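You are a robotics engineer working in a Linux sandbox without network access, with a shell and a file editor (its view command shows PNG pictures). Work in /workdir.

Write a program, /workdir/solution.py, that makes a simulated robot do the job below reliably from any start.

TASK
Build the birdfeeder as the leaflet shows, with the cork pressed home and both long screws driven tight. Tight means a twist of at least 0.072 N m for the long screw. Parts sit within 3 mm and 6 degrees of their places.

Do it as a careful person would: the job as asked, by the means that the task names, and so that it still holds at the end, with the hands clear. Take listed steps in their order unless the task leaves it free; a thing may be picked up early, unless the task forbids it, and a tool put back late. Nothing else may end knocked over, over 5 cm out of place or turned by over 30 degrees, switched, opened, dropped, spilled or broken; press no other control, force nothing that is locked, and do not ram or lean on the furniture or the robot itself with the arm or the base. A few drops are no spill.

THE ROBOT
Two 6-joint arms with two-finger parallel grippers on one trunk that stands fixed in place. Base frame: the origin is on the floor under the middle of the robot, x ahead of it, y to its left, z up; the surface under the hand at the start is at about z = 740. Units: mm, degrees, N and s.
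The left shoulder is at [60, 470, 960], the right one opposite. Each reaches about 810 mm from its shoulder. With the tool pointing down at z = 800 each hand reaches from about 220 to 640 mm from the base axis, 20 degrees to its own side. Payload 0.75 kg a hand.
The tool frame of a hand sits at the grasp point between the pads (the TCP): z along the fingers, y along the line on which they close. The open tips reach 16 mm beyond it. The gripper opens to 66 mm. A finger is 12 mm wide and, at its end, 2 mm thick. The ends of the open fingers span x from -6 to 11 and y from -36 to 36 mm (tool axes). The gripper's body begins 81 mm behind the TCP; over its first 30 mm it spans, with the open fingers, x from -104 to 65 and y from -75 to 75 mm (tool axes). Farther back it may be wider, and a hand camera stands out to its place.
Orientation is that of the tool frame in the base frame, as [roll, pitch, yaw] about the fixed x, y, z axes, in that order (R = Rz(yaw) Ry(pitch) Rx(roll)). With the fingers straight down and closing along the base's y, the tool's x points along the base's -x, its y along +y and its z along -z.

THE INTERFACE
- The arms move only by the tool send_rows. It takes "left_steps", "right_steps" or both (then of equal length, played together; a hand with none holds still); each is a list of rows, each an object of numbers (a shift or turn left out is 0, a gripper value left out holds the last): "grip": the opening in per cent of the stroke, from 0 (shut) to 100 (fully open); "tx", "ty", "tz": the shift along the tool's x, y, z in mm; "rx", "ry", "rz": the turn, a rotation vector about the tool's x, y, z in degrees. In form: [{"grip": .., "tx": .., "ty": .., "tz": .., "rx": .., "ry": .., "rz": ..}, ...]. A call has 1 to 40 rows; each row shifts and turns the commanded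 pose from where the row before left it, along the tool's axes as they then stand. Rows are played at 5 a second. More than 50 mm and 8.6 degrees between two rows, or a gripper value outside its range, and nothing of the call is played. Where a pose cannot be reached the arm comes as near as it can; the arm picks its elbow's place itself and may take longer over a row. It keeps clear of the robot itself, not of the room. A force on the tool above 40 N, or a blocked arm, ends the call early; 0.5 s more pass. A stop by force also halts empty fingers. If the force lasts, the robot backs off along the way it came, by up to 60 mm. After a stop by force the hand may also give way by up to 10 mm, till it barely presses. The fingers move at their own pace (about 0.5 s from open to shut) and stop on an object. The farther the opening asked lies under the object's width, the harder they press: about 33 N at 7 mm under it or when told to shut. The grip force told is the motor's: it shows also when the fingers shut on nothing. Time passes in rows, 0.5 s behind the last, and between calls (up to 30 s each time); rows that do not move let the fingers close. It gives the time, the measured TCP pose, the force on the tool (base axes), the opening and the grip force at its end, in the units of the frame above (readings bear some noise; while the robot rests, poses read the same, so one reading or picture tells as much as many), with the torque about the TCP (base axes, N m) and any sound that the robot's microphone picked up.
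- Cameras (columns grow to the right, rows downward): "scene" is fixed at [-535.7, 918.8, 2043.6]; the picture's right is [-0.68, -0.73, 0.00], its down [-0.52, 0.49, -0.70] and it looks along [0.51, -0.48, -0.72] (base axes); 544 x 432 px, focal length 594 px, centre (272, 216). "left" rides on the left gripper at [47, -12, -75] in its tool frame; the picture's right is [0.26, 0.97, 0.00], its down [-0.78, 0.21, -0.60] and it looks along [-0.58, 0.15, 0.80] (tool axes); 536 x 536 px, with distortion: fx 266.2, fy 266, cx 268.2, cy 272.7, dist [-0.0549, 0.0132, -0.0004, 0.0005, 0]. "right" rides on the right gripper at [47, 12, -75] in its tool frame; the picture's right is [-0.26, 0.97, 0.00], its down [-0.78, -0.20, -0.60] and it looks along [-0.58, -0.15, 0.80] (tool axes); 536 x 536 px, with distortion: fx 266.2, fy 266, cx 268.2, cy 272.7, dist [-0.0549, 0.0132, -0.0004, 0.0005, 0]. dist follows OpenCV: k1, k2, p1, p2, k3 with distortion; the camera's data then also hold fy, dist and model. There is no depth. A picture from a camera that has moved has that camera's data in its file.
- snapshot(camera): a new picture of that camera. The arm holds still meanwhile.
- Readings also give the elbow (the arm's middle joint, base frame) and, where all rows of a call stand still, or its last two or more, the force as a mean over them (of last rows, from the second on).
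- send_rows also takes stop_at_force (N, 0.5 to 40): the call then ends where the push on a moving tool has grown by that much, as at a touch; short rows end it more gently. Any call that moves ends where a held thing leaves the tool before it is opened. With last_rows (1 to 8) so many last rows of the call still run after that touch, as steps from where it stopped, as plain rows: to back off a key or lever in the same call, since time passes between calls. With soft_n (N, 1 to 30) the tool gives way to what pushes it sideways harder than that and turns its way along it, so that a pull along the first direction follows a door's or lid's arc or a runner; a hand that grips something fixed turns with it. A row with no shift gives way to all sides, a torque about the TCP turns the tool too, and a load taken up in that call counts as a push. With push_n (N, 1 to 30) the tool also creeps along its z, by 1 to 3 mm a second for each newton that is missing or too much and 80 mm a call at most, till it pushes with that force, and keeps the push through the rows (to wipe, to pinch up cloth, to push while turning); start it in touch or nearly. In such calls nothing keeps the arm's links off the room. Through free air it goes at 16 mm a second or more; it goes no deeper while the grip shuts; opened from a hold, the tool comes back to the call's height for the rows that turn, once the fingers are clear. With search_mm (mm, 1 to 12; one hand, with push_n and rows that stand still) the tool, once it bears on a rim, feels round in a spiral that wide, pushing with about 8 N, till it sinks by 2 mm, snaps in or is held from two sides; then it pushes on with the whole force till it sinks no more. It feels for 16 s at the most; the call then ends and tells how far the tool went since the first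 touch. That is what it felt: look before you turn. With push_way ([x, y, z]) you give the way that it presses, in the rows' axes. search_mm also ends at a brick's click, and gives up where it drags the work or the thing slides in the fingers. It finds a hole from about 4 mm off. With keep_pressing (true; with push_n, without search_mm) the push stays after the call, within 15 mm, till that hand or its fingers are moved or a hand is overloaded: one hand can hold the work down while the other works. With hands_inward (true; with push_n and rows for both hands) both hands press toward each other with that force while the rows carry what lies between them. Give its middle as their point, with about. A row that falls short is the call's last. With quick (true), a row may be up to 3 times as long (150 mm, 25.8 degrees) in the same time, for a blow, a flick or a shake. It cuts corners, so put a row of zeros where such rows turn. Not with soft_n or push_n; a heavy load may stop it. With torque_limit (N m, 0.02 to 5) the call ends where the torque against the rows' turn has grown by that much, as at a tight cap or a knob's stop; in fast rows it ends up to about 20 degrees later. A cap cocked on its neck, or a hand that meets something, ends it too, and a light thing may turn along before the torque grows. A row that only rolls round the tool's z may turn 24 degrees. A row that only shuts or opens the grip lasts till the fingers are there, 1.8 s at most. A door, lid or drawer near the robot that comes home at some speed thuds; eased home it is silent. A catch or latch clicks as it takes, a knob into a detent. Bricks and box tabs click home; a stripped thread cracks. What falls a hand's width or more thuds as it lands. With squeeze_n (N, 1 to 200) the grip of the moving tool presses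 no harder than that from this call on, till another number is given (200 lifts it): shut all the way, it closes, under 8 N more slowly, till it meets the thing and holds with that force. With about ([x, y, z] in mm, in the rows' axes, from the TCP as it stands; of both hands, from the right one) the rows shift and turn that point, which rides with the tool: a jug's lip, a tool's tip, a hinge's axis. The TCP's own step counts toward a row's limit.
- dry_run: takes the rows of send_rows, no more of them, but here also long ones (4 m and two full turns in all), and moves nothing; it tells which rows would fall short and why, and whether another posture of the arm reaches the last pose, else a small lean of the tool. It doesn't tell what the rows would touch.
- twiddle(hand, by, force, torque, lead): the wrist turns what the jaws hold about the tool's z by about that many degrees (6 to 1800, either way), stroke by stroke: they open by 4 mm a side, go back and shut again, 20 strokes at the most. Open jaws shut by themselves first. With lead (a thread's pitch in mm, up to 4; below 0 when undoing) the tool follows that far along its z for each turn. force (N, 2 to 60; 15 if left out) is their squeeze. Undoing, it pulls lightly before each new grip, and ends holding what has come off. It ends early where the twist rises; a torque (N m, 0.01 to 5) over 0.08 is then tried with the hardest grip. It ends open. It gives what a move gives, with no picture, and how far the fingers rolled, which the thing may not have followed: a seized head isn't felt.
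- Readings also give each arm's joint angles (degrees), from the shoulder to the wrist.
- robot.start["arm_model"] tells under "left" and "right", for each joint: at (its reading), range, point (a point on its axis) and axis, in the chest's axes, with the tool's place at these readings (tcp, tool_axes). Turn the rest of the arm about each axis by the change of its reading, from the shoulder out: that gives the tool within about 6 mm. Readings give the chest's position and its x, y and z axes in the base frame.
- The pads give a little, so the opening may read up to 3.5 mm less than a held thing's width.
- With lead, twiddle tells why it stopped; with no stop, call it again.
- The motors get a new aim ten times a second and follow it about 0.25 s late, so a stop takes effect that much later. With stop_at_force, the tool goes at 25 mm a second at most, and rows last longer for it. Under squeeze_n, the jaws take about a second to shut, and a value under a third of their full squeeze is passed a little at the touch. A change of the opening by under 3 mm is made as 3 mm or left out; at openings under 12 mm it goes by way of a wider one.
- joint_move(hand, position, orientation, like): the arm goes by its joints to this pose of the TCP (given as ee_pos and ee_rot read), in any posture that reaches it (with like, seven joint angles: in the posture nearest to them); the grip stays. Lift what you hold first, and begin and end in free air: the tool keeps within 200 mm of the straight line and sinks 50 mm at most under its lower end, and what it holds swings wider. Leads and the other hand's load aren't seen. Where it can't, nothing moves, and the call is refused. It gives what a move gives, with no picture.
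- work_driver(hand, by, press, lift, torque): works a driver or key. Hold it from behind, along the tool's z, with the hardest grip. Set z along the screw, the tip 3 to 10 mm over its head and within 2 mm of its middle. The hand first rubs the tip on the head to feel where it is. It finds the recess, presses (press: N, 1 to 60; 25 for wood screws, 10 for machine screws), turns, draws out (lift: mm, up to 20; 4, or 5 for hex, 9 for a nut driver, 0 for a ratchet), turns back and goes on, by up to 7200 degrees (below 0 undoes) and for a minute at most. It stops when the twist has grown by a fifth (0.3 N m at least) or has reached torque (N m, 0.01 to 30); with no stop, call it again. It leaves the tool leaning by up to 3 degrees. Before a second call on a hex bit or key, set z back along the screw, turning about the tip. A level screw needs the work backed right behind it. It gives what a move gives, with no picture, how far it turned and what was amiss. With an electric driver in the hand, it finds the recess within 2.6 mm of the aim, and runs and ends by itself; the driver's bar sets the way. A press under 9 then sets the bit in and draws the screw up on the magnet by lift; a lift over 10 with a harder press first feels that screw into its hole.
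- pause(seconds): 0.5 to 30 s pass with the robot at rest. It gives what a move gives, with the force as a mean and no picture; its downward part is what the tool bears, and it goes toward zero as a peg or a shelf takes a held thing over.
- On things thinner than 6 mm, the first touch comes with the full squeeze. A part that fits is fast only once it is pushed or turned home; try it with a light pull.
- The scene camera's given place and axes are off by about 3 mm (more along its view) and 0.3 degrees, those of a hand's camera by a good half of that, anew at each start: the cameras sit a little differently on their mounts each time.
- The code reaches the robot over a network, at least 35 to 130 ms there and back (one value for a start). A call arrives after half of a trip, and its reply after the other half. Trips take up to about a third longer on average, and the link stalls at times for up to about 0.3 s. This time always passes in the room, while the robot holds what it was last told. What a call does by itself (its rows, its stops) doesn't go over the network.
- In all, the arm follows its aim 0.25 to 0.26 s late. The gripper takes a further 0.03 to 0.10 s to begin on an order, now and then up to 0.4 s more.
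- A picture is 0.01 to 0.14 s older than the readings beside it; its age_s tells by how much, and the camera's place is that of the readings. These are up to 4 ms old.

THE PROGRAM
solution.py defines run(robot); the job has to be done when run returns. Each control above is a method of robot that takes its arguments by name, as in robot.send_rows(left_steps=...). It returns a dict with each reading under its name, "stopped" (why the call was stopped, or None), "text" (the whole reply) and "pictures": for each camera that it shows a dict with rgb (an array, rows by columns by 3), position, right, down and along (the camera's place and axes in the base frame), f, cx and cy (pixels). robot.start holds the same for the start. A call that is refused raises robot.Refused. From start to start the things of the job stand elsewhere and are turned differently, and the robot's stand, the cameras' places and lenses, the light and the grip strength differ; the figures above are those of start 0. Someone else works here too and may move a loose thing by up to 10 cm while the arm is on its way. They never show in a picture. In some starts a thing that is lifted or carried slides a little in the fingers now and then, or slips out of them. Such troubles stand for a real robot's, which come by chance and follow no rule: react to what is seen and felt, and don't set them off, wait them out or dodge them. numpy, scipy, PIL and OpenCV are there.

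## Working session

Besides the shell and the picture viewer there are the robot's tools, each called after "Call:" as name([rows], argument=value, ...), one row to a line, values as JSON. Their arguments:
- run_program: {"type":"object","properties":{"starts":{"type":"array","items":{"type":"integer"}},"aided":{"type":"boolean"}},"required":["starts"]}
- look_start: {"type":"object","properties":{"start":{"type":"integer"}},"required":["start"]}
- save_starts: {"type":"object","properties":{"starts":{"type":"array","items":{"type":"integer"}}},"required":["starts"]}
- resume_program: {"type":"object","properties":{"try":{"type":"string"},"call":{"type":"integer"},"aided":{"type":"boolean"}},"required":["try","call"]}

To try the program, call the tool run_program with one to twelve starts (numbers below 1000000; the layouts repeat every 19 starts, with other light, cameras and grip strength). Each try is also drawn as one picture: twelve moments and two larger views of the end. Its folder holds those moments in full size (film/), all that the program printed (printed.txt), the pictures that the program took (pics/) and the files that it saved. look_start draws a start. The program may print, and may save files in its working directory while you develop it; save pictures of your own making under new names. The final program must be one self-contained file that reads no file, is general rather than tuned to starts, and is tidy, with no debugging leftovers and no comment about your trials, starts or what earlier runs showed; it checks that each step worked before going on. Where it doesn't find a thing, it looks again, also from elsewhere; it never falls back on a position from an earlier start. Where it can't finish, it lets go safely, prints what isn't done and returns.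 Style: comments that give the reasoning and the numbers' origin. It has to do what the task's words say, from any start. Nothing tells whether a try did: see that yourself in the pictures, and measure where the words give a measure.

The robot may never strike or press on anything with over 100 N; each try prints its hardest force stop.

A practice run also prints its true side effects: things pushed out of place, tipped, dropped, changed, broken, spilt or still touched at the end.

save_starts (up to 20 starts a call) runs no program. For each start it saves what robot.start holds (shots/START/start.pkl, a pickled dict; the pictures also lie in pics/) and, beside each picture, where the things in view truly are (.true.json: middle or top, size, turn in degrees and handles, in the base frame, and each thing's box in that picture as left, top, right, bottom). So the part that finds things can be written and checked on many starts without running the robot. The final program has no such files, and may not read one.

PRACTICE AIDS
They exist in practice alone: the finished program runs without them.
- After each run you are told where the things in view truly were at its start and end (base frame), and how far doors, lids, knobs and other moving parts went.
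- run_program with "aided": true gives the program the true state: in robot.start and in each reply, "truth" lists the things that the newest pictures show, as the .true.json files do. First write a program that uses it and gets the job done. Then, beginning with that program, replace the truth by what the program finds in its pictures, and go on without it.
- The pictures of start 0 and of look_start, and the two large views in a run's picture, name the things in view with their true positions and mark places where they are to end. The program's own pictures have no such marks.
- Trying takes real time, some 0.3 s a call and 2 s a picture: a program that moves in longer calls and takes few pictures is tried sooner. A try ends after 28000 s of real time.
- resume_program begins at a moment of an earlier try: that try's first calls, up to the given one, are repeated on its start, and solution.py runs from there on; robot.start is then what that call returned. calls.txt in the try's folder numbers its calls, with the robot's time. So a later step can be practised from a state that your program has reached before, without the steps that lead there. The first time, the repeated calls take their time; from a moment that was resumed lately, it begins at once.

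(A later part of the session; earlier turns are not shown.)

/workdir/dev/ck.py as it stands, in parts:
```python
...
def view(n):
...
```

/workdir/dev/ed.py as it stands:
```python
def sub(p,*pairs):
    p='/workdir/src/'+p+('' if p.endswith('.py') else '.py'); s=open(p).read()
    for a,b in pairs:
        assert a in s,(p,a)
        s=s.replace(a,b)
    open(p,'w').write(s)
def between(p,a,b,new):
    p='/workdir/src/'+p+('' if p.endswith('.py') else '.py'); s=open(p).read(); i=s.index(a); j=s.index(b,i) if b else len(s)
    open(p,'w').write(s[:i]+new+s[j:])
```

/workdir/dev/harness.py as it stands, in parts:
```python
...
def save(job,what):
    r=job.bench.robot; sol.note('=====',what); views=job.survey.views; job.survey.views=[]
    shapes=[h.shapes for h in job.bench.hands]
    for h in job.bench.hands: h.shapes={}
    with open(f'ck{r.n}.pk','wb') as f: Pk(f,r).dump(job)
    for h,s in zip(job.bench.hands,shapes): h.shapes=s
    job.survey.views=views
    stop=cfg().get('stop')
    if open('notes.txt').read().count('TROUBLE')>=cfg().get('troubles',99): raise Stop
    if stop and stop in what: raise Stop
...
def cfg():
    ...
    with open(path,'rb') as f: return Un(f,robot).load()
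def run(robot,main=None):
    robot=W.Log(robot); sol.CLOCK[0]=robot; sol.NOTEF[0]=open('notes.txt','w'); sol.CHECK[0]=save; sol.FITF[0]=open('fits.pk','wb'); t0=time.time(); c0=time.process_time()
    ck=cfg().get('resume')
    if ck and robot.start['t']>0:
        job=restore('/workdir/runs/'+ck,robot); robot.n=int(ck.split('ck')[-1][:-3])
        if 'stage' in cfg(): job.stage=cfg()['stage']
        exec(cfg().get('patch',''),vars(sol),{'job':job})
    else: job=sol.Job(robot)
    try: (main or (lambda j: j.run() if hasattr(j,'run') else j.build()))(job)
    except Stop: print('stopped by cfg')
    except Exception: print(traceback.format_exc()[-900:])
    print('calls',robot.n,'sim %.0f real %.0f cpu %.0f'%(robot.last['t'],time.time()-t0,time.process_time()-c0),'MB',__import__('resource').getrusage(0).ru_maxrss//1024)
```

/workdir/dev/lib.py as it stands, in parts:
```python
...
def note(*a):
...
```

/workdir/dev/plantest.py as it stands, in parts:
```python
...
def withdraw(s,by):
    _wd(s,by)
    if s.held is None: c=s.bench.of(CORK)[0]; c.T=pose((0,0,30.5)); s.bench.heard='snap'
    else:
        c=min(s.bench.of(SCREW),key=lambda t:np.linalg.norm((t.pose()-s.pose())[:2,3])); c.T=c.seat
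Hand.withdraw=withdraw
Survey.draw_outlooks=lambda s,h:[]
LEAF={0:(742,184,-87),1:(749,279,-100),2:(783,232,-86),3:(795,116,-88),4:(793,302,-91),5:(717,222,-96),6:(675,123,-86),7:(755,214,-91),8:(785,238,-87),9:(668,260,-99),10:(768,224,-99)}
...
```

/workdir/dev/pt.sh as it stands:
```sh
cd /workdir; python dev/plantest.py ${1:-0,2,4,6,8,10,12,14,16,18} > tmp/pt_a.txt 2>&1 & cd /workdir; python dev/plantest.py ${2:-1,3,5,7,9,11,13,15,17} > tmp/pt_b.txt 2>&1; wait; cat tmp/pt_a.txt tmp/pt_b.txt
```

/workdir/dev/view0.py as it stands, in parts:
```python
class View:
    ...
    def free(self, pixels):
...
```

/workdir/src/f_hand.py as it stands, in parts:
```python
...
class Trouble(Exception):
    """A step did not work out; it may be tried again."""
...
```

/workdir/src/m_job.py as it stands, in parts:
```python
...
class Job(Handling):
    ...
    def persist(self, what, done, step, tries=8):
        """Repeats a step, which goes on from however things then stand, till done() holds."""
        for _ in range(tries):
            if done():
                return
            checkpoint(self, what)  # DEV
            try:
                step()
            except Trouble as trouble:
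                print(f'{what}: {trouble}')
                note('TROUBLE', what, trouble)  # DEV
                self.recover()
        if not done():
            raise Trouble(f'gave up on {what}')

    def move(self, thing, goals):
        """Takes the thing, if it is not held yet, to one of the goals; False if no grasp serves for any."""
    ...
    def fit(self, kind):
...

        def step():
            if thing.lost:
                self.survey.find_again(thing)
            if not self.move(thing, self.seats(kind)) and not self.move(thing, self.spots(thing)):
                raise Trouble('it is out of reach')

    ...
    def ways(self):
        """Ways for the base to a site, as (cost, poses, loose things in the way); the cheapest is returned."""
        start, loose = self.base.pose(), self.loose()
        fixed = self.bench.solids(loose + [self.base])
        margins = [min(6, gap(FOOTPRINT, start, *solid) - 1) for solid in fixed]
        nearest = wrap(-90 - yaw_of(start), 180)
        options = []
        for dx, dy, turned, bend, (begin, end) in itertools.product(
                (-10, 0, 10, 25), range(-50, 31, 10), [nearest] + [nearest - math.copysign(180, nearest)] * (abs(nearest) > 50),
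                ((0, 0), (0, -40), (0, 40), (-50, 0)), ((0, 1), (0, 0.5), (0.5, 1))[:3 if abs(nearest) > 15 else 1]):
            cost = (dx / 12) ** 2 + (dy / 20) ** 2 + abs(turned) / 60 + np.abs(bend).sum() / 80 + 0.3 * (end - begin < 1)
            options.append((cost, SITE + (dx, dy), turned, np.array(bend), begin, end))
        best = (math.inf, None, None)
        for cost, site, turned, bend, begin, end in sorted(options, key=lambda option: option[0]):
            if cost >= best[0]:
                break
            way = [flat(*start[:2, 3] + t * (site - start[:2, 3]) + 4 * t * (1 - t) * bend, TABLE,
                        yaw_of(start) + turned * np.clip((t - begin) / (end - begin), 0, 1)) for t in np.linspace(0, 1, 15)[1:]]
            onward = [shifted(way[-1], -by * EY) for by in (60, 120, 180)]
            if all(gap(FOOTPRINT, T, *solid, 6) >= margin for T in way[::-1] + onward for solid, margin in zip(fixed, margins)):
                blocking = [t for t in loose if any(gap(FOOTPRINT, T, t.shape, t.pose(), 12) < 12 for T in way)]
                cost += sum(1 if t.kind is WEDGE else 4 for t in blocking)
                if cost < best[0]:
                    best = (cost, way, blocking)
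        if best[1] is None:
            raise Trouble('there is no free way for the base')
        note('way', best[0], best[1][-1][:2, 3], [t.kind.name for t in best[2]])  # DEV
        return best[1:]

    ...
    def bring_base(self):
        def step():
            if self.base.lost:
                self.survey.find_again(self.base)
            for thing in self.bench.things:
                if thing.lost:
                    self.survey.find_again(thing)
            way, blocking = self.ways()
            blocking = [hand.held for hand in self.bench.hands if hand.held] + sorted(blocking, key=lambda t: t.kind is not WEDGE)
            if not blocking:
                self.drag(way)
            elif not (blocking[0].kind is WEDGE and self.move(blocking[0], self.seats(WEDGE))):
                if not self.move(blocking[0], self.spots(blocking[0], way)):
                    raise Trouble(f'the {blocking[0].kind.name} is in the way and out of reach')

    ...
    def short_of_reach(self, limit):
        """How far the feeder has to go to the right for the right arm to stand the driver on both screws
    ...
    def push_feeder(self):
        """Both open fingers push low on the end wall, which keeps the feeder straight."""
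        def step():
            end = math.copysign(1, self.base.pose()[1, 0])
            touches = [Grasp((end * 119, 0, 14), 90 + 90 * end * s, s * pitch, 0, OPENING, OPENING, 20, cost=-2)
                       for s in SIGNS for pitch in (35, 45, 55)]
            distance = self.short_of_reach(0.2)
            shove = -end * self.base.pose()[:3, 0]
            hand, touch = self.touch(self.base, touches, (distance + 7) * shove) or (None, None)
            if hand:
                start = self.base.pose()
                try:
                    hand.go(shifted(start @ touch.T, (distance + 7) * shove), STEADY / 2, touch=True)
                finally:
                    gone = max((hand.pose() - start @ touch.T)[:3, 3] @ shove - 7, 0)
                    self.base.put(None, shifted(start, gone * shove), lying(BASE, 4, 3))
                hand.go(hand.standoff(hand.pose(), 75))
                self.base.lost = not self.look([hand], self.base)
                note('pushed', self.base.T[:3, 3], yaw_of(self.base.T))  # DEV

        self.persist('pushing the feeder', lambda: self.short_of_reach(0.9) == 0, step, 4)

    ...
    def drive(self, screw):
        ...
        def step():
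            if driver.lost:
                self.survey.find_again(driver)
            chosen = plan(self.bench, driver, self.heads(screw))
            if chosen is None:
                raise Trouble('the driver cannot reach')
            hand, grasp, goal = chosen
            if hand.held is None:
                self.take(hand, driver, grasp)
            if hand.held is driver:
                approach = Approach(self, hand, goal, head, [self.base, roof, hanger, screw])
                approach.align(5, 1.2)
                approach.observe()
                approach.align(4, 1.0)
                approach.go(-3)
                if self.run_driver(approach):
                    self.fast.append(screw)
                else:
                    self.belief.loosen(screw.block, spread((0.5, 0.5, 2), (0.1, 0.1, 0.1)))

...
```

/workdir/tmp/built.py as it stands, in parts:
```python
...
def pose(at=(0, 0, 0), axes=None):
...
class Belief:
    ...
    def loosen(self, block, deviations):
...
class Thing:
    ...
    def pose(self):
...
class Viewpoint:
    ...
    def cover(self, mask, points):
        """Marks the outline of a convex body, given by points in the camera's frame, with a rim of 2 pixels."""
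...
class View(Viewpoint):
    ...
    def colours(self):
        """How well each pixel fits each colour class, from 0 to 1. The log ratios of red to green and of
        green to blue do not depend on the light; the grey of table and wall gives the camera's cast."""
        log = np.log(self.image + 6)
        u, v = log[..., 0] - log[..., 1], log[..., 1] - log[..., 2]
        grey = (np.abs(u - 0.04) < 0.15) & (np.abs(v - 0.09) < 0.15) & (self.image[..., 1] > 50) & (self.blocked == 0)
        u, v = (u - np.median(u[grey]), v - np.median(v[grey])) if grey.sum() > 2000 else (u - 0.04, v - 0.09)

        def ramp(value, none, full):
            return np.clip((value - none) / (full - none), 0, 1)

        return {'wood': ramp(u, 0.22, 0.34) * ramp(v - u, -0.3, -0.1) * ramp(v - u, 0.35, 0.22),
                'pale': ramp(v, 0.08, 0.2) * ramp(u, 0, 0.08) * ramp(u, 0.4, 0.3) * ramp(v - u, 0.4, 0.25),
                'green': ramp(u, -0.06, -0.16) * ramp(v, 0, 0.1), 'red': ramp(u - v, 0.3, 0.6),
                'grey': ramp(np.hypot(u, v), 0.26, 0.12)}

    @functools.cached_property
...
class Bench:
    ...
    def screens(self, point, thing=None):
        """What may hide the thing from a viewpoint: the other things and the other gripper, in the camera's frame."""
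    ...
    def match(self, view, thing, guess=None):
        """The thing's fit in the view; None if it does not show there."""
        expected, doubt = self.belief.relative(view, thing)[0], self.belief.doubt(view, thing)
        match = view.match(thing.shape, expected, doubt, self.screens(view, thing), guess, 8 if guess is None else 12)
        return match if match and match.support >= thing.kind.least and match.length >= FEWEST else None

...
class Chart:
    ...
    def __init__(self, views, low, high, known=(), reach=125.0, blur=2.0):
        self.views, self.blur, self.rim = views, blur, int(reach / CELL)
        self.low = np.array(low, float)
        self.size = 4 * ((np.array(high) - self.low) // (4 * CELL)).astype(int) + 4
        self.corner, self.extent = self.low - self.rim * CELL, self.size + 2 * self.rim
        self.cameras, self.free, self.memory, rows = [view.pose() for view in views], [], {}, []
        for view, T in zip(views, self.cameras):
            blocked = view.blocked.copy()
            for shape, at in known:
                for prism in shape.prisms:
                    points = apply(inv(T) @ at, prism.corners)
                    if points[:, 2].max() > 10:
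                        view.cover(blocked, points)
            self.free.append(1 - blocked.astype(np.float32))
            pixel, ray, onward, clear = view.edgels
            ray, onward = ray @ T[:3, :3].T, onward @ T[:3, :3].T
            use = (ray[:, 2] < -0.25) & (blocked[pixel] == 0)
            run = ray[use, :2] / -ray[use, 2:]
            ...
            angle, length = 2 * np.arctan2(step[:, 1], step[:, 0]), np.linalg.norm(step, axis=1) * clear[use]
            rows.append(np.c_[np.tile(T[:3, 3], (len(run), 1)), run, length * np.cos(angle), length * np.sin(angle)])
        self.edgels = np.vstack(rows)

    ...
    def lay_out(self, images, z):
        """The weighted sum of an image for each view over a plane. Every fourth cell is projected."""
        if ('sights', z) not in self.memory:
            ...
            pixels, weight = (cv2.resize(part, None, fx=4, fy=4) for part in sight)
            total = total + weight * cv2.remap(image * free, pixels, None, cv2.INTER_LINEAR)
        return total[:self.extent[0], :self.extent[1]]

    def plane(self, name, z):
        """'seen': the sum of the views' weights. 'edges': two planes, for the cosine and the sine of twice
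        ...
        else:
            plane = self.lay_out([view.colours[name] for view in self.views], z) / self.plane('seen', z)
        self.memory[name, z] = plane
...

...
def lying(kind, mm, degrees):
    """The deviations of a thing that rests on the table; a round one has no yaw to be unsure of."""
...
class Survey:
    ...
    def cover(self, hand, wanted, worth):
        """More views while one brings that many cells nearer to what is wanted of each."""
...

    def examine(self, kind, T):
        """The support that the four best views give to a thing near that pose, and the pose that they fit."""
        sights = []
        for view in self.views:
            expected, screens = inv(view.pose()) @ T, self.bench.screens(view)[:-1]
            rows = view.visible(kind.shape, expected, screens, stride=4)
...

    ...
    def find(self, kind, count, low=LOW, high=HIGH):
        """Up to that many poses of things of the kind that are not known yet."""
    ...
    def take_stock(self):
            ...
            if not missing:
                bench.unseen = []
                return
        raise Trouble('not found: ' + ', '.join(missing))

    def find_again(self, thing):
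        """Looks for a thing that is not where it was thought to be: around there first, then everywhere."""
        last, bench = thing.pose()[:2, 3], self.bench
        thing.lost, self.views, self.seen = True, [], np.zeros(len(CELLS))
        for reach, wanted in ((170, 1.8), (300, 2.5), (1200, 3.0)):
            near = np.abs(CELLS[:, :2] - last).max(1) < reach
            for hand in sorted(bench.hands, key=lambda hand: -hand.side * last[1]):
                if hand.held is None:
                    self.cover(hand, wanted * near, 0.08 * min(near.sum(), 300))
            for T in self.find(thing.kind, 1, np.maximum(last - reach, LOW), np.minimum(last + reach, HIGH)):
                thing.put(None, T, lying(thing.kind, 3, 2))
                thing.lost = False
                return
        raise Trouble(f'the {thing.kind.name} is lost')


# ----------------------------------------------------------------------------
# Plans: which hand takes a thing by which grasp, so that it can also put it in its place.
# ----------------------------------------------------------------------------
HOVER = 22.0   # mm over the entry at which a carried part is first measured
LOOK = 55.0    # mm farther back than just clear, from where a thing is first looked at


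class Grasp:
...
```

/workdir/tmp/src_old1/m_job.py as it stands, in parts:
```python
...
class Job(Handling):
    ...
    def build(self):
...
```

View /workdir/tmp/a.png

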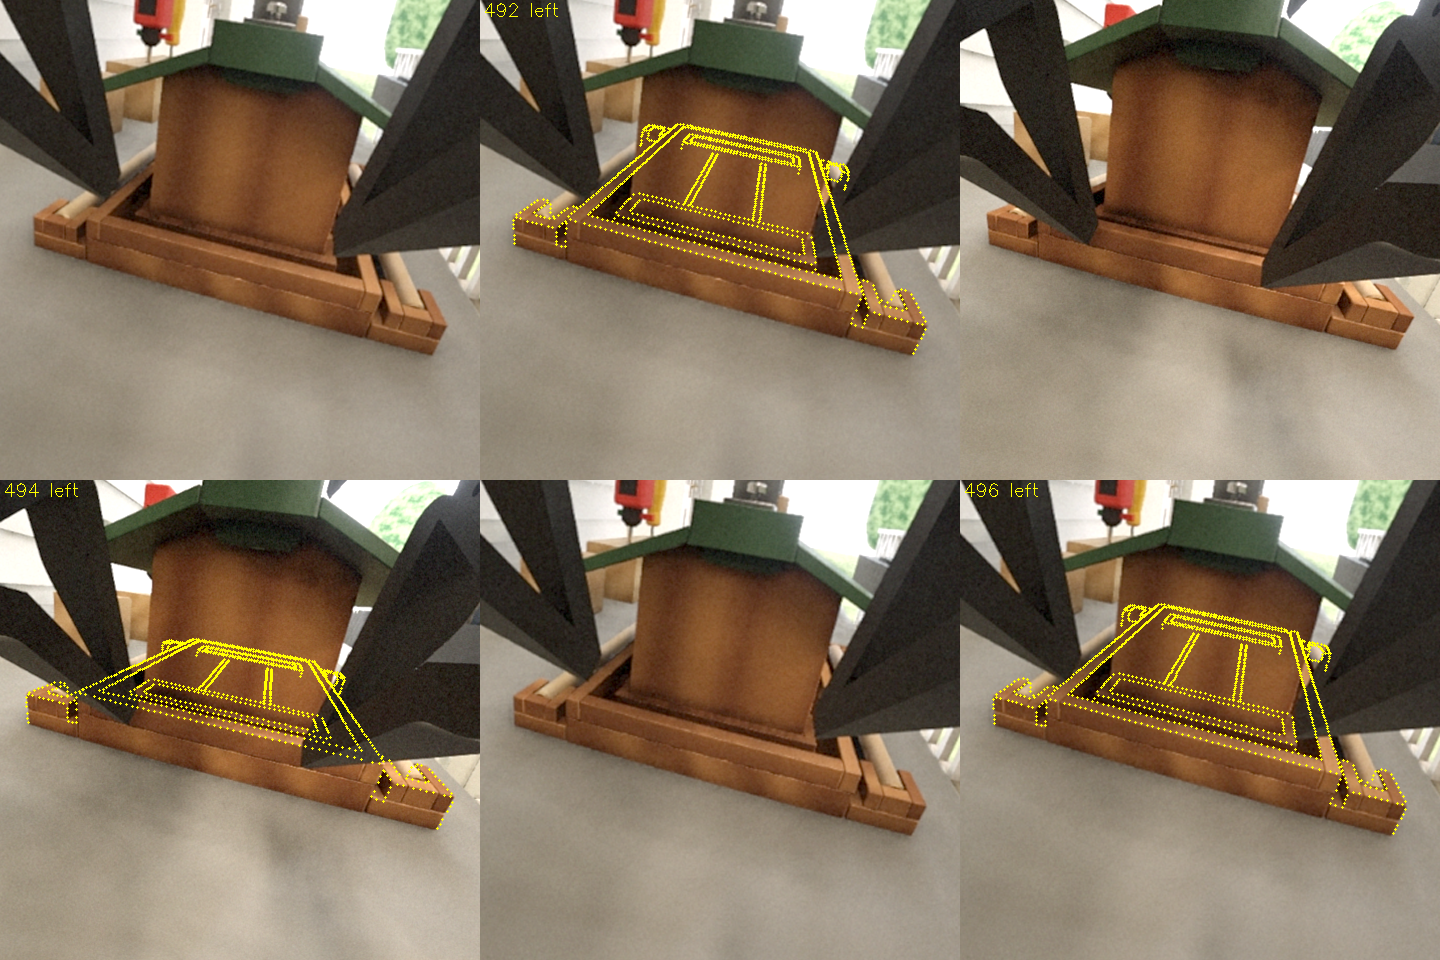

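```bash
cd /workdir; python - <<'E'
exec(open('dev/ed.py').read())
sub('h_bench',('''        """The thing's fit in the view; None if it does not show there."""''','''        """The thing's fit in the view; None if it does not show there. Low views show fewer of its edges
        than those from above, by which it was found."""'''),
("match.support >= thing.kind.least and","match.support >= min(thing.kind.least, 0.32) and"))
sub('j_survey',('''    def examine(self, kind, T):
        """The support that the four best views give to a thing near that pose, and the pose that they fit."""''',
'''    def examine(self, kind, T, thing=None):
        """The support that the four best views give to a thing near that pose, and the pose that they fit."""'''),
("self.bench.screens(view)[:-1]","self.bench.screens(view, thing)[:-1]"))
between('j_survey','    def find_again(self, thing):',None,'''    def find_again(self, thing):
        """Looks for a thing that did not show where it was thought to be: there and around first, then everywhere."""
        last, bench = thing.pose()[:2, 3], self.bench
        self.views, self.seen = [], np.zeros(len(CELLS))
        for reach, wanted in ((170, 1.8), (300, 2.5), (1200, 3.0)):
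            near = np.abs(CELLS[:, :2] - last).max(1) < reach
            for hand in sorted(bench.hands, key=lambda hand: -hand.side * last[1]):
                if hand.held is None:
                    self.cover(hand, wanted * near, 0.08 * min(near.sum(), 300))
            thing.lost = False
            support, T = self.examine(thing.kind, thing.pose(), thing)
            note('still', thing.kind.name, support)  # DEV
            if support > 1.2 * thing.kind.least:
                thing.T = thing.T @ inv(thing.pose()) @ T
                bench.belief.loosen(thing.block, lying(thing.kind, 2, 2))
                return
            thing.lost = True
            for T in self.find(thing.kind, 1, np.maximum(last - reach, LOW), np.minimum(last + reach, HIGH)):
                thing.put(None, T, lying(thing.kind, 3, 2))
                thing.lost = False
                return
        raise Trouble(f'the {thing.kind.name} is lost')
''')
sub('m_job',('''            try:
                step()
            except Trouble as trouble:
                print(f'{what}: {trouble}')''','''            try:
                for thing in self.bench.things:
                    if thing.lost:
                        self.survey.find_again(thing)
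                step()
            except Trouble as trouble:
                print(f'{what}: {trouble}')'''),
('''            if thing.lost:
                self.survey.find_again(thing)
            if not self.move(thing, self.seats''','''            if not self.move(thing, self.seats'''),
('''            if self.base.lost:
                self.survey.find_again(self.base)
            for thing in self.bench.things:
                if thing.lost:
                    self.survey.find_again(thing)
            way, blocking''','''            way, blocking'''),
('''            if driver.lost:
                self.survey.find_again(driver)
''',''),
("lambda: self.short_of_reach(0.9) == 0","lambda: not self.base.lost and self.short_of_reach(0.9) == 0"),
('''        def step():
            end = math.copysign(1, self.base.pose()[1, 0])''','''        def step():
            end = math.copysign(1, self.base.pose()[1, 0])'''),
('''                for thing in self.bench.things:
                    if thing.lost:
                        self.survey.find_again(thing)
                step()
''','''                for thing in self.bench.things:
                    if thing.lost:
                        self.survey.find_again(thing)
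                if not done():
                    step()
'''))
E
```

```text
(no output)
```

Call:
resume_program(try="021_start20", call=490, aided=true)

```text
start 20: the program ran to its end; ended at 1383 s after 84 calls; force stops 0; side effects: none; picture: runs/026_start20/film.png
truly, at the start (base frame, mm): feeder base middle [467.0, 62.0, 754.0], turned 90.0 degrees; seed wedge middle [246.0, 108.0, 756.0], turned -82.0 degrees; feeder gable middle [495.0, 433.0, 790.0], turned -121.0 degrees; clear pane middle [460.0, 265.0, 782.0], turned -90.0 degrees; feeder perch middle [261.0, 302.0, 746.0], turned -89.0 degrees; feeder gable middle [364.0, 489.0, 790.0], turned -107.0 degrees; clear pane middle [520.0, 265.0, 782.0], turned -90.0 degrees; feeder perch middle [390.0, 337.0, 746.0], turned -88.0 degrees; green feeder roof middle [312.0, -206.0, 761.0], turned -90.0 degrees; feeder hanger middle [444.0, -233.0, 771.0], turned -96.0 degrees; filler cork middle [489.0, -102.0, 752.0], turned 147.0 degrees; long screw middle [530.0, -160.0, 812.0], turned -90.0 degrees; long screw middle [530.0, -210.0, 812.0], turned -90.0 degrees; electric cross screwdriver middle [529.0, -333.0, 899.0], turned -90.0 degrees; cross screwdriver middle [530.0, -416.0, 841.0], turned -90.0 degrees; leaflet middle [749.0, 279.0, 873.0], turned -100.0 degrees
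truly, at the end (base frame, mm): feeder base middle [341.0, -158.0, 754.0], turned 90.0 degrees; seed wedge middle [341.0, -159.0, 772.0], turned -90.0 degrees; feeder gable middle [342.0, -83.0, 806.0], turned -90.0 degrees; feeder perch middle [247.0, -157.0, 756.0], turned 90.0 degrees; feeder gable middle [341.0, -233.0, 806.0], turned 90.0 degrees; clear pane middle [305.0, -158.0, 812.0], turned -90.0 degrees; feeder perch middle [435.0, -158.0, 756.0], turned 90.0 degrees; green feeder roof middle [341.0, -158.0, 853.0], turned -90.0 degrees; feeder hanger middle [343.0, -158.0, 905.0], turned -90.0 degrees; filler cork middle [341.0, -158.0, 874.0], turned -154.0 degrees; long screw middle [341.0, -233.0, 815.0], turned 132.0 degrees; long screw middle [342.0, -83.0, 815.0], turned -96.0 degrees; cross screwdriver middle [530.0, -416.0, 841.0], turned -90.0 degrees; electric cross screwdriver middle [533.0, -332.0, 899.0], turned -90.0 degrees; way bar (green end pushed in: it drives in; red: o middle [526.0, -332.0, 849.0], slid to 5.0 (shut -5.0, open 5.0); electric cross screwdriver shaft middle [530.0, -332.0, 795.0], turned to -7817.6 degrees (shut 0.0, open 360.0)
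truly, parts that move: way bar (green end pushed in: it drives in; red: o slides from -5 (shut) to 5 (open) mm: 5 at the start, 5 to 5 on the way, 5 at the end; electric cross screwdriver shaft turns from 0 (shut) to 360 (open) degrees: 0 at the start, -7817.6 to 0 on the way, -7817.6 at the end
The birdfeeder is built.
calls 574 sim 1382 real 216 cpu 9 MB 122
```

```bash
cd /workdir; grep -v '  see\|settle' runs/026_*/notes.txt | cut -c1-170
```

```text
490 1183 ===== pushing the feeder
490 1183 touch left 0.45 [ -54.1  -0. -171.7]
498 1199 pushed [ 343.2 -158.5 739.9] 91.75
498 1199 watch left 14 [1.03 1.13 1.24]
498 1199 watch right 7 [1.14 1.28 1.34]
500 1205 head [ 0.02 -0.04 -1.75 0.28 0.12 -0. ] [0.32 0.32 0.56 0.32 0.18 0.17]
500 1205 watch left 1 [7.26]
500 1205 watch right 30 [0.89 0.93 0.93]
502 1213 head [ 0.02 0.01 0.58 -0.11 0.18 -0. ] [0.32 0.32 0.67 0.21 0.22 0.17]
502 1213 ===== driving a screw
502 1213 plan driver right cost 1.22 grasp [ 0.  0. -90.] goal [ 345.4 -233.4 888.6] 90.00 0.00
509 1231 grip driver 41.60 [-1.19 -0.21 0.88 0.14 -0.24 -0.05]
512 1242 watch left 6 [1.34 1.38 1.44]
515 1247   off [-0.9 0.7 20.8 0.5 0. -0.2] sd [0.45 0.48 0.22 0.2 0.19 0.31]
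516 1251   go 5 [ 1.59 -0.64 0.84 -0.24 -0.33 -0.15]
517 1253   go 5 [ 0.02 -0.56 -0.18 -0.02 -0.04 -0.25]
519 1253   off [ 0.29 -1.52 4.79 0.14 -0.05 -0.31] sd [0.35 0.41 0.19 0.17 0.15 0.28]
520 1256   go 4 [-0.98 0.31 -0.39 0.1  0.06 -0.11]
521 1258   go 4 [ 0.89 -1.33 -0.06 -0.22 -0.22 -0.1 ]
522 1260   go 4 [-0.43 -0.36 -0.08 -0.  -0.03 -0.01]
523 1262   go -3 [ 0.55 0.58 -0.11 0.09 -0.24 0.04]
524 1265 drive None [-0.02, 0.04, -0.06] [4.3, 5.2, 9.1] [-0.57 0.23 -6.2 -1.17 -1.17 -0.09]
525 1268 drive None [0.1, -0.04, -0.02] [5.8, 5.1, 8.2] [-0.5  0.56 -8.16 -1.38 -1.46 -0.07]
526 1270 drive None [0.16, -0.13, -0.1] [5.7, 5.3, 9.5] [-0.8  0.43 -9.79 -1.69 -1.64 -0.04]
527 1273 heard click
527 1273 drive None [0.02, -0.18, 0.42] [3.7, 4.6, 10.1] [ -0.49  2.62 -10.27 -1.74 -1.43  1.36]
528 1274 ===== driving a screw
528 1274 plan driver right cost 0.21 grasp [ 0.  0. -90.] goal [340.1 -82.6 885.9] 90.00 0.00
530 1280 watch left 9 [1.12 1.34 1.44]
532 1280   off [ 3.4 -3.6 20.1 -0.9 0.4 0.5] sd [0.4 1.1 1.27 0.42 0.15 0.62]
533 1286   go 5 [ 0.87 -0.18 -0.74 0.01 -0.16 -0.04]
535 1286   off [ 0.26 -1.06 4.51 0.21 0.06 0.01] sd [0.27 0.8 0.95 0.31 0.11 0.46]
536 1289   go 4 [ 0.14 0.05 -1.81 0.05 -0.02 -0.01]
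537 1292   go -3 [-1.2 -0.03 0.79 0.07 0.18 0.03]
538 1294 drive None [-0.26, 0.07, -0.08] [7.3, 9.2, 10.0] [-1.27 -0.43 -3.01 -0.61 -0.78 -0.14]
539 1297 drive None [-0.1, 0.04, -0.12] [7.4, 7.6, 8.5] [-1.4 -0.19 -4.61 -0.63 -1.07 -0.23]
540 1300 drive None [-0.06, 0.03, -0.09] [6.3, 8.6, 9.3] [-1.66 -0.35 -6.27 -0.84 -1.16 -0.21]
541 1302 heard click, click
541 1302 drive None [-0.15, -0.09, 0.44] [5.3, 7.9, 10.0] [-1.15 1.59 -6.95 -0.91 -1.23 1.3 ]
542 1303 ===== putting the driver back
544 1311 watch left 1 [1.44]
546 1311   off [ 0.1 -2.5 83.9 -0.2 0.1 0.4] sd [0.74 0.84 0.31 0.38 0.31 0.58]
547 1315   go 67 [ 0.62 -1.23 3.85 -0.52 -0.06 0.07]
548 1317   go 67 [ 0.18 -0.37 -1.12 -0.  0.1  0.08]
550 1317   off [ 0.7 1.8 66.2 0.2 0.1 0.1] sd [0.56 0.61 0.3 0.3 0.25 0.46]
551 1319   go 67 [ 0.55 0.71 -0.79 0.15 0.07 0.12]
552 1322   go 57 [-2.67 -4.58 8.24 -0.86 0.04 -0.24]
553 1324   go 67 [ 1.43 2.68 -1.68 0.43 -0.15 0.01]
554 1326   go 67 [ 0.56 -1.66 2.62 -0.26 0.  0.01]
555 1328   go 67 [-0.26 0.45 -1.12 0.05 0.08 0.03]
556 1331   go 57 [-2.34 -4.9  7.98 -0.87 -0.16 -0.34]
557 1333   go 67 [-0.09 -1.25 -1.66 0.04 -0.02 -0.08]
558 1335   go 67 [-0.57 0.88 -1.69 0.24 -0.03 -0.08]
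559 1338   go 57 [-2.11 -4.42 8.19 -0.95 0.15 -0.03]
560 1340   go 67 [ 1.04 0.6 -1.71 0.14 -0.03 -0.08]
562 1340   off [ 2. -3.9 65.4 0.3 0. -0.2] sd [0.47 0.5 0.3 0.26 0.23 0.37]
563 1344   go 67 [ 1.14 0.27 -0.76 0.06 -0.1 -0.03]
564 1346   go 57 [0.75 3.01 0.91 0.28 0.08 0.12]
565 1349   go 38.61 [ 1.2  4.06 -1.82 0.68 -0.06 0.22]
566 1352   go 19.30 [ 1.07 4.51 -3.37 0.79 0.1 -0.07]
567 1354   go 0.00 [ 2.16 3.45 0.57 0.69 -0.1  0.21]
```

View /workdir/runs/026_start20/film.png

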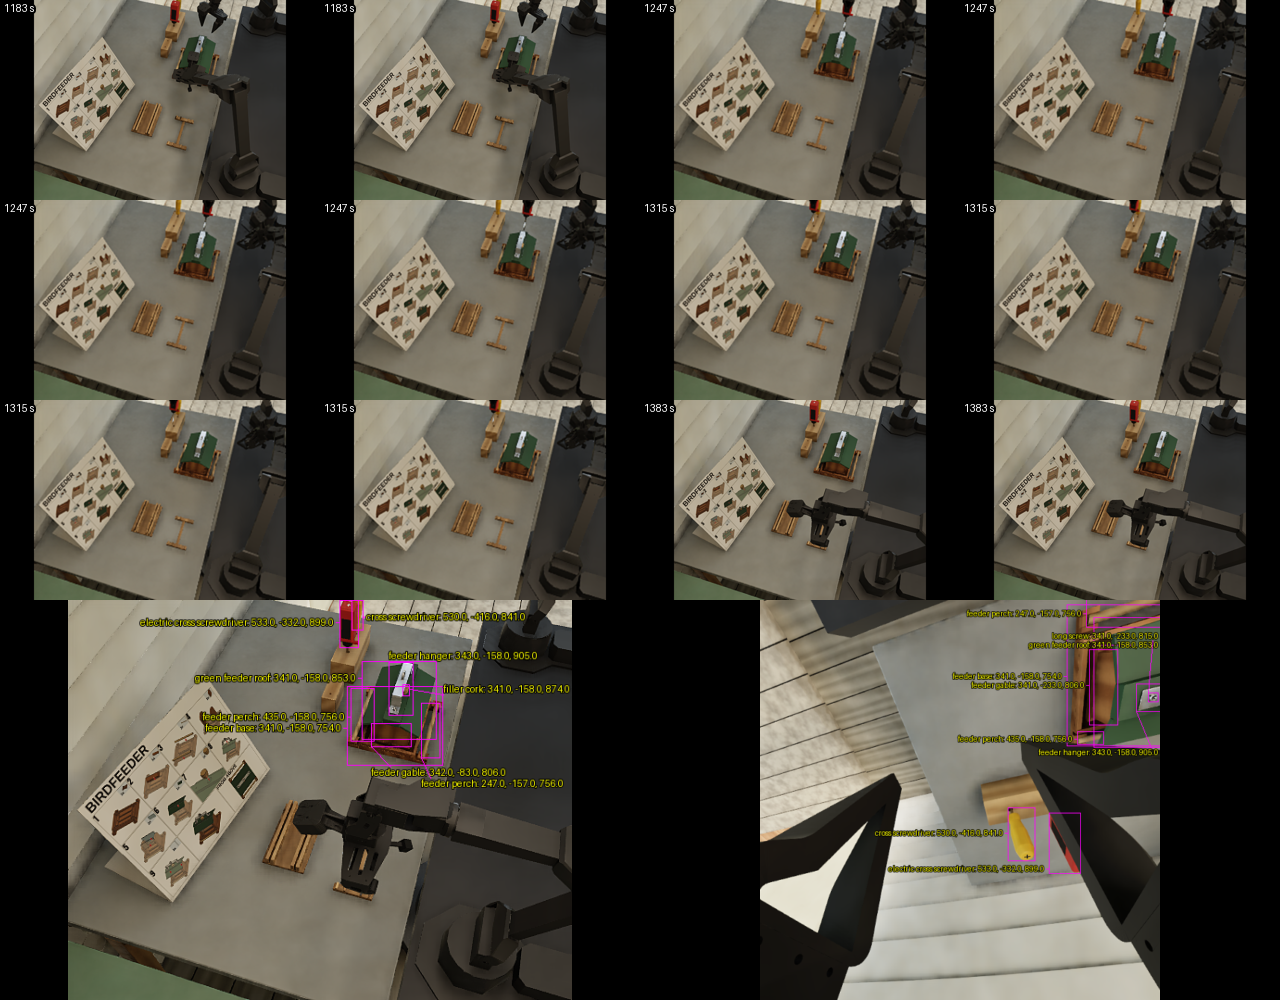

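```bash
cd /workdir; cat dev/f5.py dev/sv.py; free -m; ls runs/012_start20
```

```text
exec(open('/workdir/dev/sv.py').read())
NOTEF[0]=open('/workdir/tmp/f5_%s.txt'%sys.argv[1],'w')
for run in sorted(glob.glob('/workdir/runs/012_*'))[int(sys.argv[1])::int(sys.argv[2])]:
    b,V=views_of(run); tr=truths(LAY[layout(run)]); t0=time.time(); Tb=[T for k,T in tr if k is BASE][0]; note(run)
    Survey.draw_outlooks=lambda s,h:[]
    S=Survey(b); out=[]
    for h,p,q in V:
        h.moved_to(q); v=View(h,p,q,66); S.views.append(v)
        if sum(w.arm is h for w in S.views)<=4:
            if not S.sight_base(v): out.append('nobase')
        else: b.measure(v,S.base)
    off=S.base.T[:3,3]-Tb[:3,3]; t1=time.time()
    for kind,count in STOCK:
        for T in S.find(kind,count): S.fill(b.add(kind,T,lying(kind,3,2)))
        if len(b.of(kind))<count: out.append('MISSING '+kind.name)
    for k,U in tr:
        U=shifted(U,off); per=360 if k is GABLE else 180
        e=min([(np.linalg.norm((t.pose()-U)[:3,3]),0 if k.symmetry==15 else wrap(yaw_of(t.pose())-yaw_of(U),per)) for t in b.of(k)],default=(999,0))
        if e[0]>4 or abs(e[1])>3: out.append('%s %.0f %.0f'%(k.name,*e))
    print(run[-2:],'%.1fs %.1fs'%(t1-t0,time.time()-t1),off,b.of(LEAFLET)[0].T[:2,3].round(),out,flush=True)
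exec(open('/workdir/dev/lib.py').read())
sys.path.insert(0,'/workdir/dev')
from wrap import *
LAY=pickle.load(open('/workdir/tmp/lay.pkl','rb'))
NAMES={'feeder base':BASE,'seed wedge':WEDGE,'feeder gable':GABLE,'clear pane':PANE,'feeder perch':PERCH,'green feeder roof':ROOF,'feeder hanger':HANGER,'filler cork':CORK,'long screw':SCREW,'electric cross screwdriver':DRIVER,'cross screwdriver':HAND_DRIVER}
def truths(tr):
    out=[]
    for t in tr:
        k=NAMES.get(t['name'])
        if k is None: continue
        z={PERCH:t['centre'][2],DRIVER:758,HAND_DRIVER:740}.get(k,t['foot_top_z'][0])
        out.append((k,flat(*t['centre'][:2],z,t['yaw'])))
    P=np.mean([T[:3,3] for k,T in out if k is PANE],0); sx,sy=round((P[0]-490)/50)*50,round((P[1]-265)/50)*50
    out+=[(PANE_RACK,flat(490+sx,265+sy,740,-90)),(PERCH_RACK,flat(320+sx,290+sy,740,-90)),(SCREW_BLOCK,flat(530+sx,-185+sy,740,-90)),(DRIVER_BLOCK,flat(530+sx,-374.3+sy,740,-90))]
    return out
def layout(run): return int(run.rstrip('/').split('start')[-1])%19
def views_of(run,n=None):
    r=Replay(run); b=Bench(r); V=[]
    for l in r.L:
        if l[0]=='snapshot':
            (nm,p),=unpack(l[2])['pictures'].items(); h=getattr(b,nm)
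            V.append((h,p,h.solve(given_pose(p)@inv(h.mount),strict=False)))
    return b,V[:n]
               total        used        free      shared  buff/cache   available
Mem:            3984         354        3478          13         375        3630
Swap:              0           0           0
calls.txt
film
film.png
log.pk
pics
printed.txt
solution.py
```

```bash
cd /workdir; sed -i 's/DRIVER:758/DRIVER:746/' dev/sv.py; sed -i 's/b.measure(v,S.base)/b.absorb([v],S.base)/; s/out,flush=True)/out,len(V),"MB",__import__("resource").getrusage(0).ru_maxrss\/\/1024,flush=True)/' dev/f5.py; (python dev/f5.py 0 2 > tmp/f5a.txt 2>&1 & python dev/f5.py 1 2 > tmp/f5b.txt 2>&1; wait); cat tmp/f5a.txt tmp/f5b.txt
```

```text
19 4.9s 23.1s [-1.64  1.62 -0.01] [741. 185.] ['screw 4 0', 'screw 5 0', 'screw block 4 1'] 14 MB 471
21 4.3s 22.5s [ 3.59 -3.94 -0.01] [786. 229.] ['hand driver 5 -0', 'driver block 4 -0'] 15 MB 505
23 4.6s 29.1s [ 2.58  1.28 -0.02] [792. 298.] ['screw 4 0', 'screw block 4 1'] 14 MB 505
25 4.8s 23.3s [-3.47  2.4  -0.  ] [668. 126.] ['hanger 515 67', 'screw 4 0'] 14 MB 505
27 4.5s 30.0s [ 0.2  -8.06  0.  ] [792. 238.] ['gable 6 -0', 'perch 5 -0', 'gable 6 -0', 'roof 5 -1', 'driver 5 -1', 'hand driver 7 -1', 'driver block 6 -1'] 14 MB 505
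20 5.0s 27.2s [ 0.92 -2.86 -0.01] [748. 278.] ['driver 4 -0', 'hand driver 5 -0', 'driver block 5 -0'] 14 MB 470
22 4.3s 25.8s [-0.   -0.34  0.  ] [795. 116.] ['perch 5 0'] 14 MB 485
24 4.7s 22.7s [ 4.34  4.98 -0.  ] [721. 227.] ['perch 108 13'] 14 MB 485
26 4.9s 23.4s [-2.2  -2.23  0.01] [753. 212.] ['driver 4 -0', 'hand driver 5 -0', 'driver block 5 -0'] 14 MB 495
28 4.6s 25.6s [-6.37  0.39 -0.02] [662. 260.] ['screw 4 0'] 13 MB 495
```

```bash
cd /workdir; python - <<'E'
exec(open('dev/ed.py').read())
sub('e_view',("from 0 to 1. The log ratios","from 0 to 255. The log ratios"),
('''        return {'wood': ramp(u, 0.22, 0.34) * ramp(v - u, -0.3, -0.1) * ramp(v - u, 0.35, 0.22),
                'pale': ramp(v, 0.08, 0.2) * ramp(u, 0, 0.08) * ramp(u, 0.4, 0.3) * ramp(v - u, 0.4, 0.25),
                'green': ramp(u, -0.06, -0.16) * ramp(v, 0, 0.1), 'red': ramp(u - v, 0.3, 0.6),
                'grey': ramp(np.hypot(u, v), 0.26, 0.12)}
''','''        fits = {'wood': ramp(u, 0.22, 0.34) * ramp(v - u, -0.3, -0.1) * ramp(v - u, 0.35, 0.22),
                'pale': ramp(v, 0.08, 0.2) * ramp(u, 0, 0.08) * ramp(u, 0.4, 0.3) * ramp(v - u, 0.4, 0.25),
                'green': ramp(u, -0.06, -0.16) * ramp(v, 0, 0.1), 'red': ramp(u - v, 0.3, 0.6),
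                'grey': ramp(np.hypot(u, v), 0.26, 0.12)}
        return {name: np.uint8(255 * fit) for name, fit in fits.items()}
'''))
sub('i_find',("self.free.append(1 - blocked.astype(np.float32))","self.free.append(1 - blocked)"),
("rows.append(np.c_[np.tile(T[:3, 3], (len(run), 1)), run, length * np.cos(angle), length * np.sin(angle)])","rows.append(np.float32(np.c_[np.tile(T[:3, 3], (len(run), 1)), run, length * np.cos(angle), length * np.sin(angle)]))"),
("cv2.remap(image * free, pixels","cv2.remap(np.float32(image * free), pixels"),
("plane = self.lay_out([view.colours[name] for view in self.views], z) / self.plane('seen', z)","plane = self.lay_out([view.colours[name] for view in self.views], z) / 255 / self.plane('seen', z)"))
sub('j_survey',('''                bench.unseen = []
''','''                bench.unseen, self.views = [], []
'''))
s=open('dev/harness.py').read()
s=s.replace("def run(robot,main=None):","""import fcntl, ctypes
_find=sol.Survey.find
def find(s,*a,**k):
    with open('/workdir/tmp/lock%d'%(os.getpid()%2),'w') as f:
        fcntl.flock(f,fcntl.LOCK_EX)
        try: return _find(s,*a,**k)
        finally: ctypes.CDLL('libc.so.6').malloc_trim(0)
sol.Survey.find=find
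def run(robot,main=None):""")
s=s.replace("    stop=cfg().get('stop')\n","    stop=cfg().get('stop'); ctypes.CDLL('libc.so.6').malloc_trim(0)\n")
open('dev/harness.py','w').write(s)
E
python tmp/m.py; echo '{"troubles":8}' > tmp/cfg.json; df -h /workdir | tail -1; du -sh runs/020_start20 runs/015_start20 runs; bash dev/pt.sh
```

```text
load 84 90
views 109 109
cal 204 247
leaflet 3.4 227 368
roof 1.3 231 368
driver 2.1 231 395
driver block 4.0 232 395
screw block 3.0 234 395
perch rack 1.1 256 395
gable 1.8 235 395
wedge 1.2 233 395
pane rack 1.0 251 395
perch 4.7 268 395
cork 0.5 268 395
hanger 1.7 239 395
23469 [dtype('uint8'), dtype('uint8'), dtype('uint8'), dtype('uint8'), dtype('uint8')]
/dev/vda        252G  3.4G   78G   5% /
190M	runs/020_start20
223M	runs/015_start20
1.5G	runs
0 Traceback (most recent call last):
  File "/workdir/dev/plantest.py", line 42, in <module>
    try: j=Job(r); j.build(); res='ok'
                   ^^^^^^^
AttributeError: 'Job' object has no attribute 'build'
 set() calls 0 pics 0 sim 0 cpu 0  []
2 Traceback (most recent call last):
  File "/workdir/dev/plantest.py", line 42, in <module>
    try: j=Job(r); j.build(); res='ok'
                   ^^^^^^^
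AttributeError: 'Job' object has no attribute 'build'
 set() calls 0 pics 0 sim 0 cpu 0  []
4 Traceback (most recent call last):
  File "/workdir/dev/plantest.py", line 42, in <module>
    try: j=Job(r); j.build(); res='ok'
                   ^^^^^^^
AttributeError: 'Job' object has no attribute 'build'
 set() calls 0 pics 0 sim 0 cpu 0  []
6 Traceback (most recent call last):
  File "/workdir/dev/plantest.py", line 42, in <module>
    try: j=Job(r); j.build(); res='ok'
                   ^^^^^^^
AttributeError: 'Job' object has no attribute 'build'
 set() calls 0 pics 0 sim 0 cpu 0  []
8 Traceback (most recent call last):
  File "/workdir/dev/plantest.py", line 42, in <module>
    try: j=Job(r); j.build(); res='ok'
                   ^^^^^^^
AttributeError: 'Job' object has no attribute 'build'
 set() calls 0 pics 0 sim 0 cpu 0  []
10 Traceback (most recent call last):
  File "/workdir/dev/plantest.py", line 42, in <module>
    try: j=Job(r); j.build(); res='ok'
                   ^^^^^^^
AttributeError: 'Job' object has no attribute 'build'
 set() calls 0 pics 0 sim 0 cpu 0  []
12 Traceback (most recent call last):
  File "/workdir/dev/plantest.py", line 42, in <module>
    try: j=Job(r); j.build(); res='ok'
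                   ^^^^^^^
AttributeError: 'Job' object has no attribute 'build'
 set() calls 0 pics 0 sim 0 cpu 0  []
14 Traceback (most recent call last):
  File "/workdir/dev/plantest.py", line 42, in <module>
    try: j=Job(r); j.build(); res='ok'
                   ^^^^^^^
AttributeError: 'Job' object has no attribute 'build'
 set() calls 0 pics 0 sim 0 cpu 0  []
16 Traceback (most recent call last):
  File "/workdir/dev/plantest.py", line 42, in <module>
    try: j=Job(r); j.build(); res='ok'
                   ^^^^^^^
AttributeError: 'Job' object has no attribute 'build'
 set() calls 0 pics 0 sim 0 cpu 0  []
18 Traceback (most recent call last):
  File "/workdir/dev/plantest.py", line 42, in <module>
    try: j=Job(r); j.build(); res='ok'
                   ^^^^^^^
AttributeError: 'Job' object has no attribute 'build'
 set() calls 0 pics 0 sim 0 cpu 0  []
1 Traceback (most recent call last):
  File "/workdir/dev/plantest.py", line 42, in <module>
    try: j=Job(r); j.build(); res='ok'
                   ^^^^^^^
AttributeError: 'Job' object has no attribute 'build'
 set() calls 0 pics 0 sim 0 cpu 0  []
3 Traceback (most recent call last):
  File "/workdir/dev/plantest.py", line 42, in <module>
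    try: j=Job(r); j.build(); res='ok'
                   ^^^^^^^
AttributeError: 'Job' object has no attribute 'build'
 set() calls 0 pics 0 sim 0 cpu 0  []
5 Traceback (most recent call last):
  File "/workdir/dev/plantest.py", line 42, in <module>
    try: j=Job(r); j.build(); res='ok'
                   ^^^^^^^
AttributeError: 'Job' object has no attribute 'build'
 set() calls 0 pics 0 sim 0 cpu 0  []
7 Traceback (most recent call last):
  File "/workdir/dev/plantest.py", line 42, in <module>
    try: j=Job(r); j.build(); res='ok'
                   ^^^^^^^
AttributeError: 'Job' object has no attribute 'build'
 set() calls 0 pics 0 sim 0 cpu 0  []
9 Traceback (most recent call last):
  File "/workdir/dev/plantest.py", line 42, in <module>
    try: j=Job(r); j.build(); res='ok'
                   ^^^^^^^
AttributeError: 'Job' object has no attribute 'build'
 set() calls 0 pics 0 sim 0 cpu 0  []
11 Traceback (most recent call last):
  File "/workdir/dev/plantest.py", line 42, in <module>
    try: j=Job(r); j.build(); res='ok'
                   ^^^^^^^
AttributeError: 'Job' object has no attribute 'build'
 set() calls 0 pics 0 sim 0 cpu 0  []
13 Traceback (most recent call last):
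  File "/workdir/dev/plantest.py", line 42, in <module>
    try: j=Job(r); j.build(); res='ok'
                   ^^^^^^^
AttributeError: 'Job' object has no attribute 'build'
 set() calls 0 pics 0 sim 0 cpu 0  []
15 Traceback (most recent call last):
  File "/workdir/dev/plantest.py", line 42, in <module>
    try: j=Job(r); j.build(); res='ok'
                   ^^^^^^^
AttributeError: 'Job' object has no attribute 'build'
 set() calls 0 pics 0 sim 0 cpu 0  []
17 Traceback (most recent call last):
  File "/workdir/dev/plantest.py", line 42, in <module>
    try: j=Job(r); j.build(); res='ok'
                   ^^^^^^^
AttributeError: 'Job' object has no attribute 'build'
 set() calls 0 pics 0 sim 0 cpu 0  []
```

```bash
cd /workdir; python - <<'E'
s=open('dev/plantest.py').read()
s=s.replace("j.build(); res='ok'","j.run(); res=''")
s=s.replace("""    else:
        c=min(s.bench.of(SCREW),key=lambda t:np.linalg.norm((t.pose()-s.pose())[:2,3])); c.T=c.seat
""","")
s=s.replace("Survey.draw_outlooks=","Job.run_driver=lambda s,a:(a.hand.withdraw(-30*EZ),True)[1]\nSurvey.draw_outlooks=")
open('dev/plantest.py','w').write(s)
E
(nice -n 19 bash dev/pt.sh > tmp/pt_all.txt 2>&1 &)
```

```text
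(no output)
```

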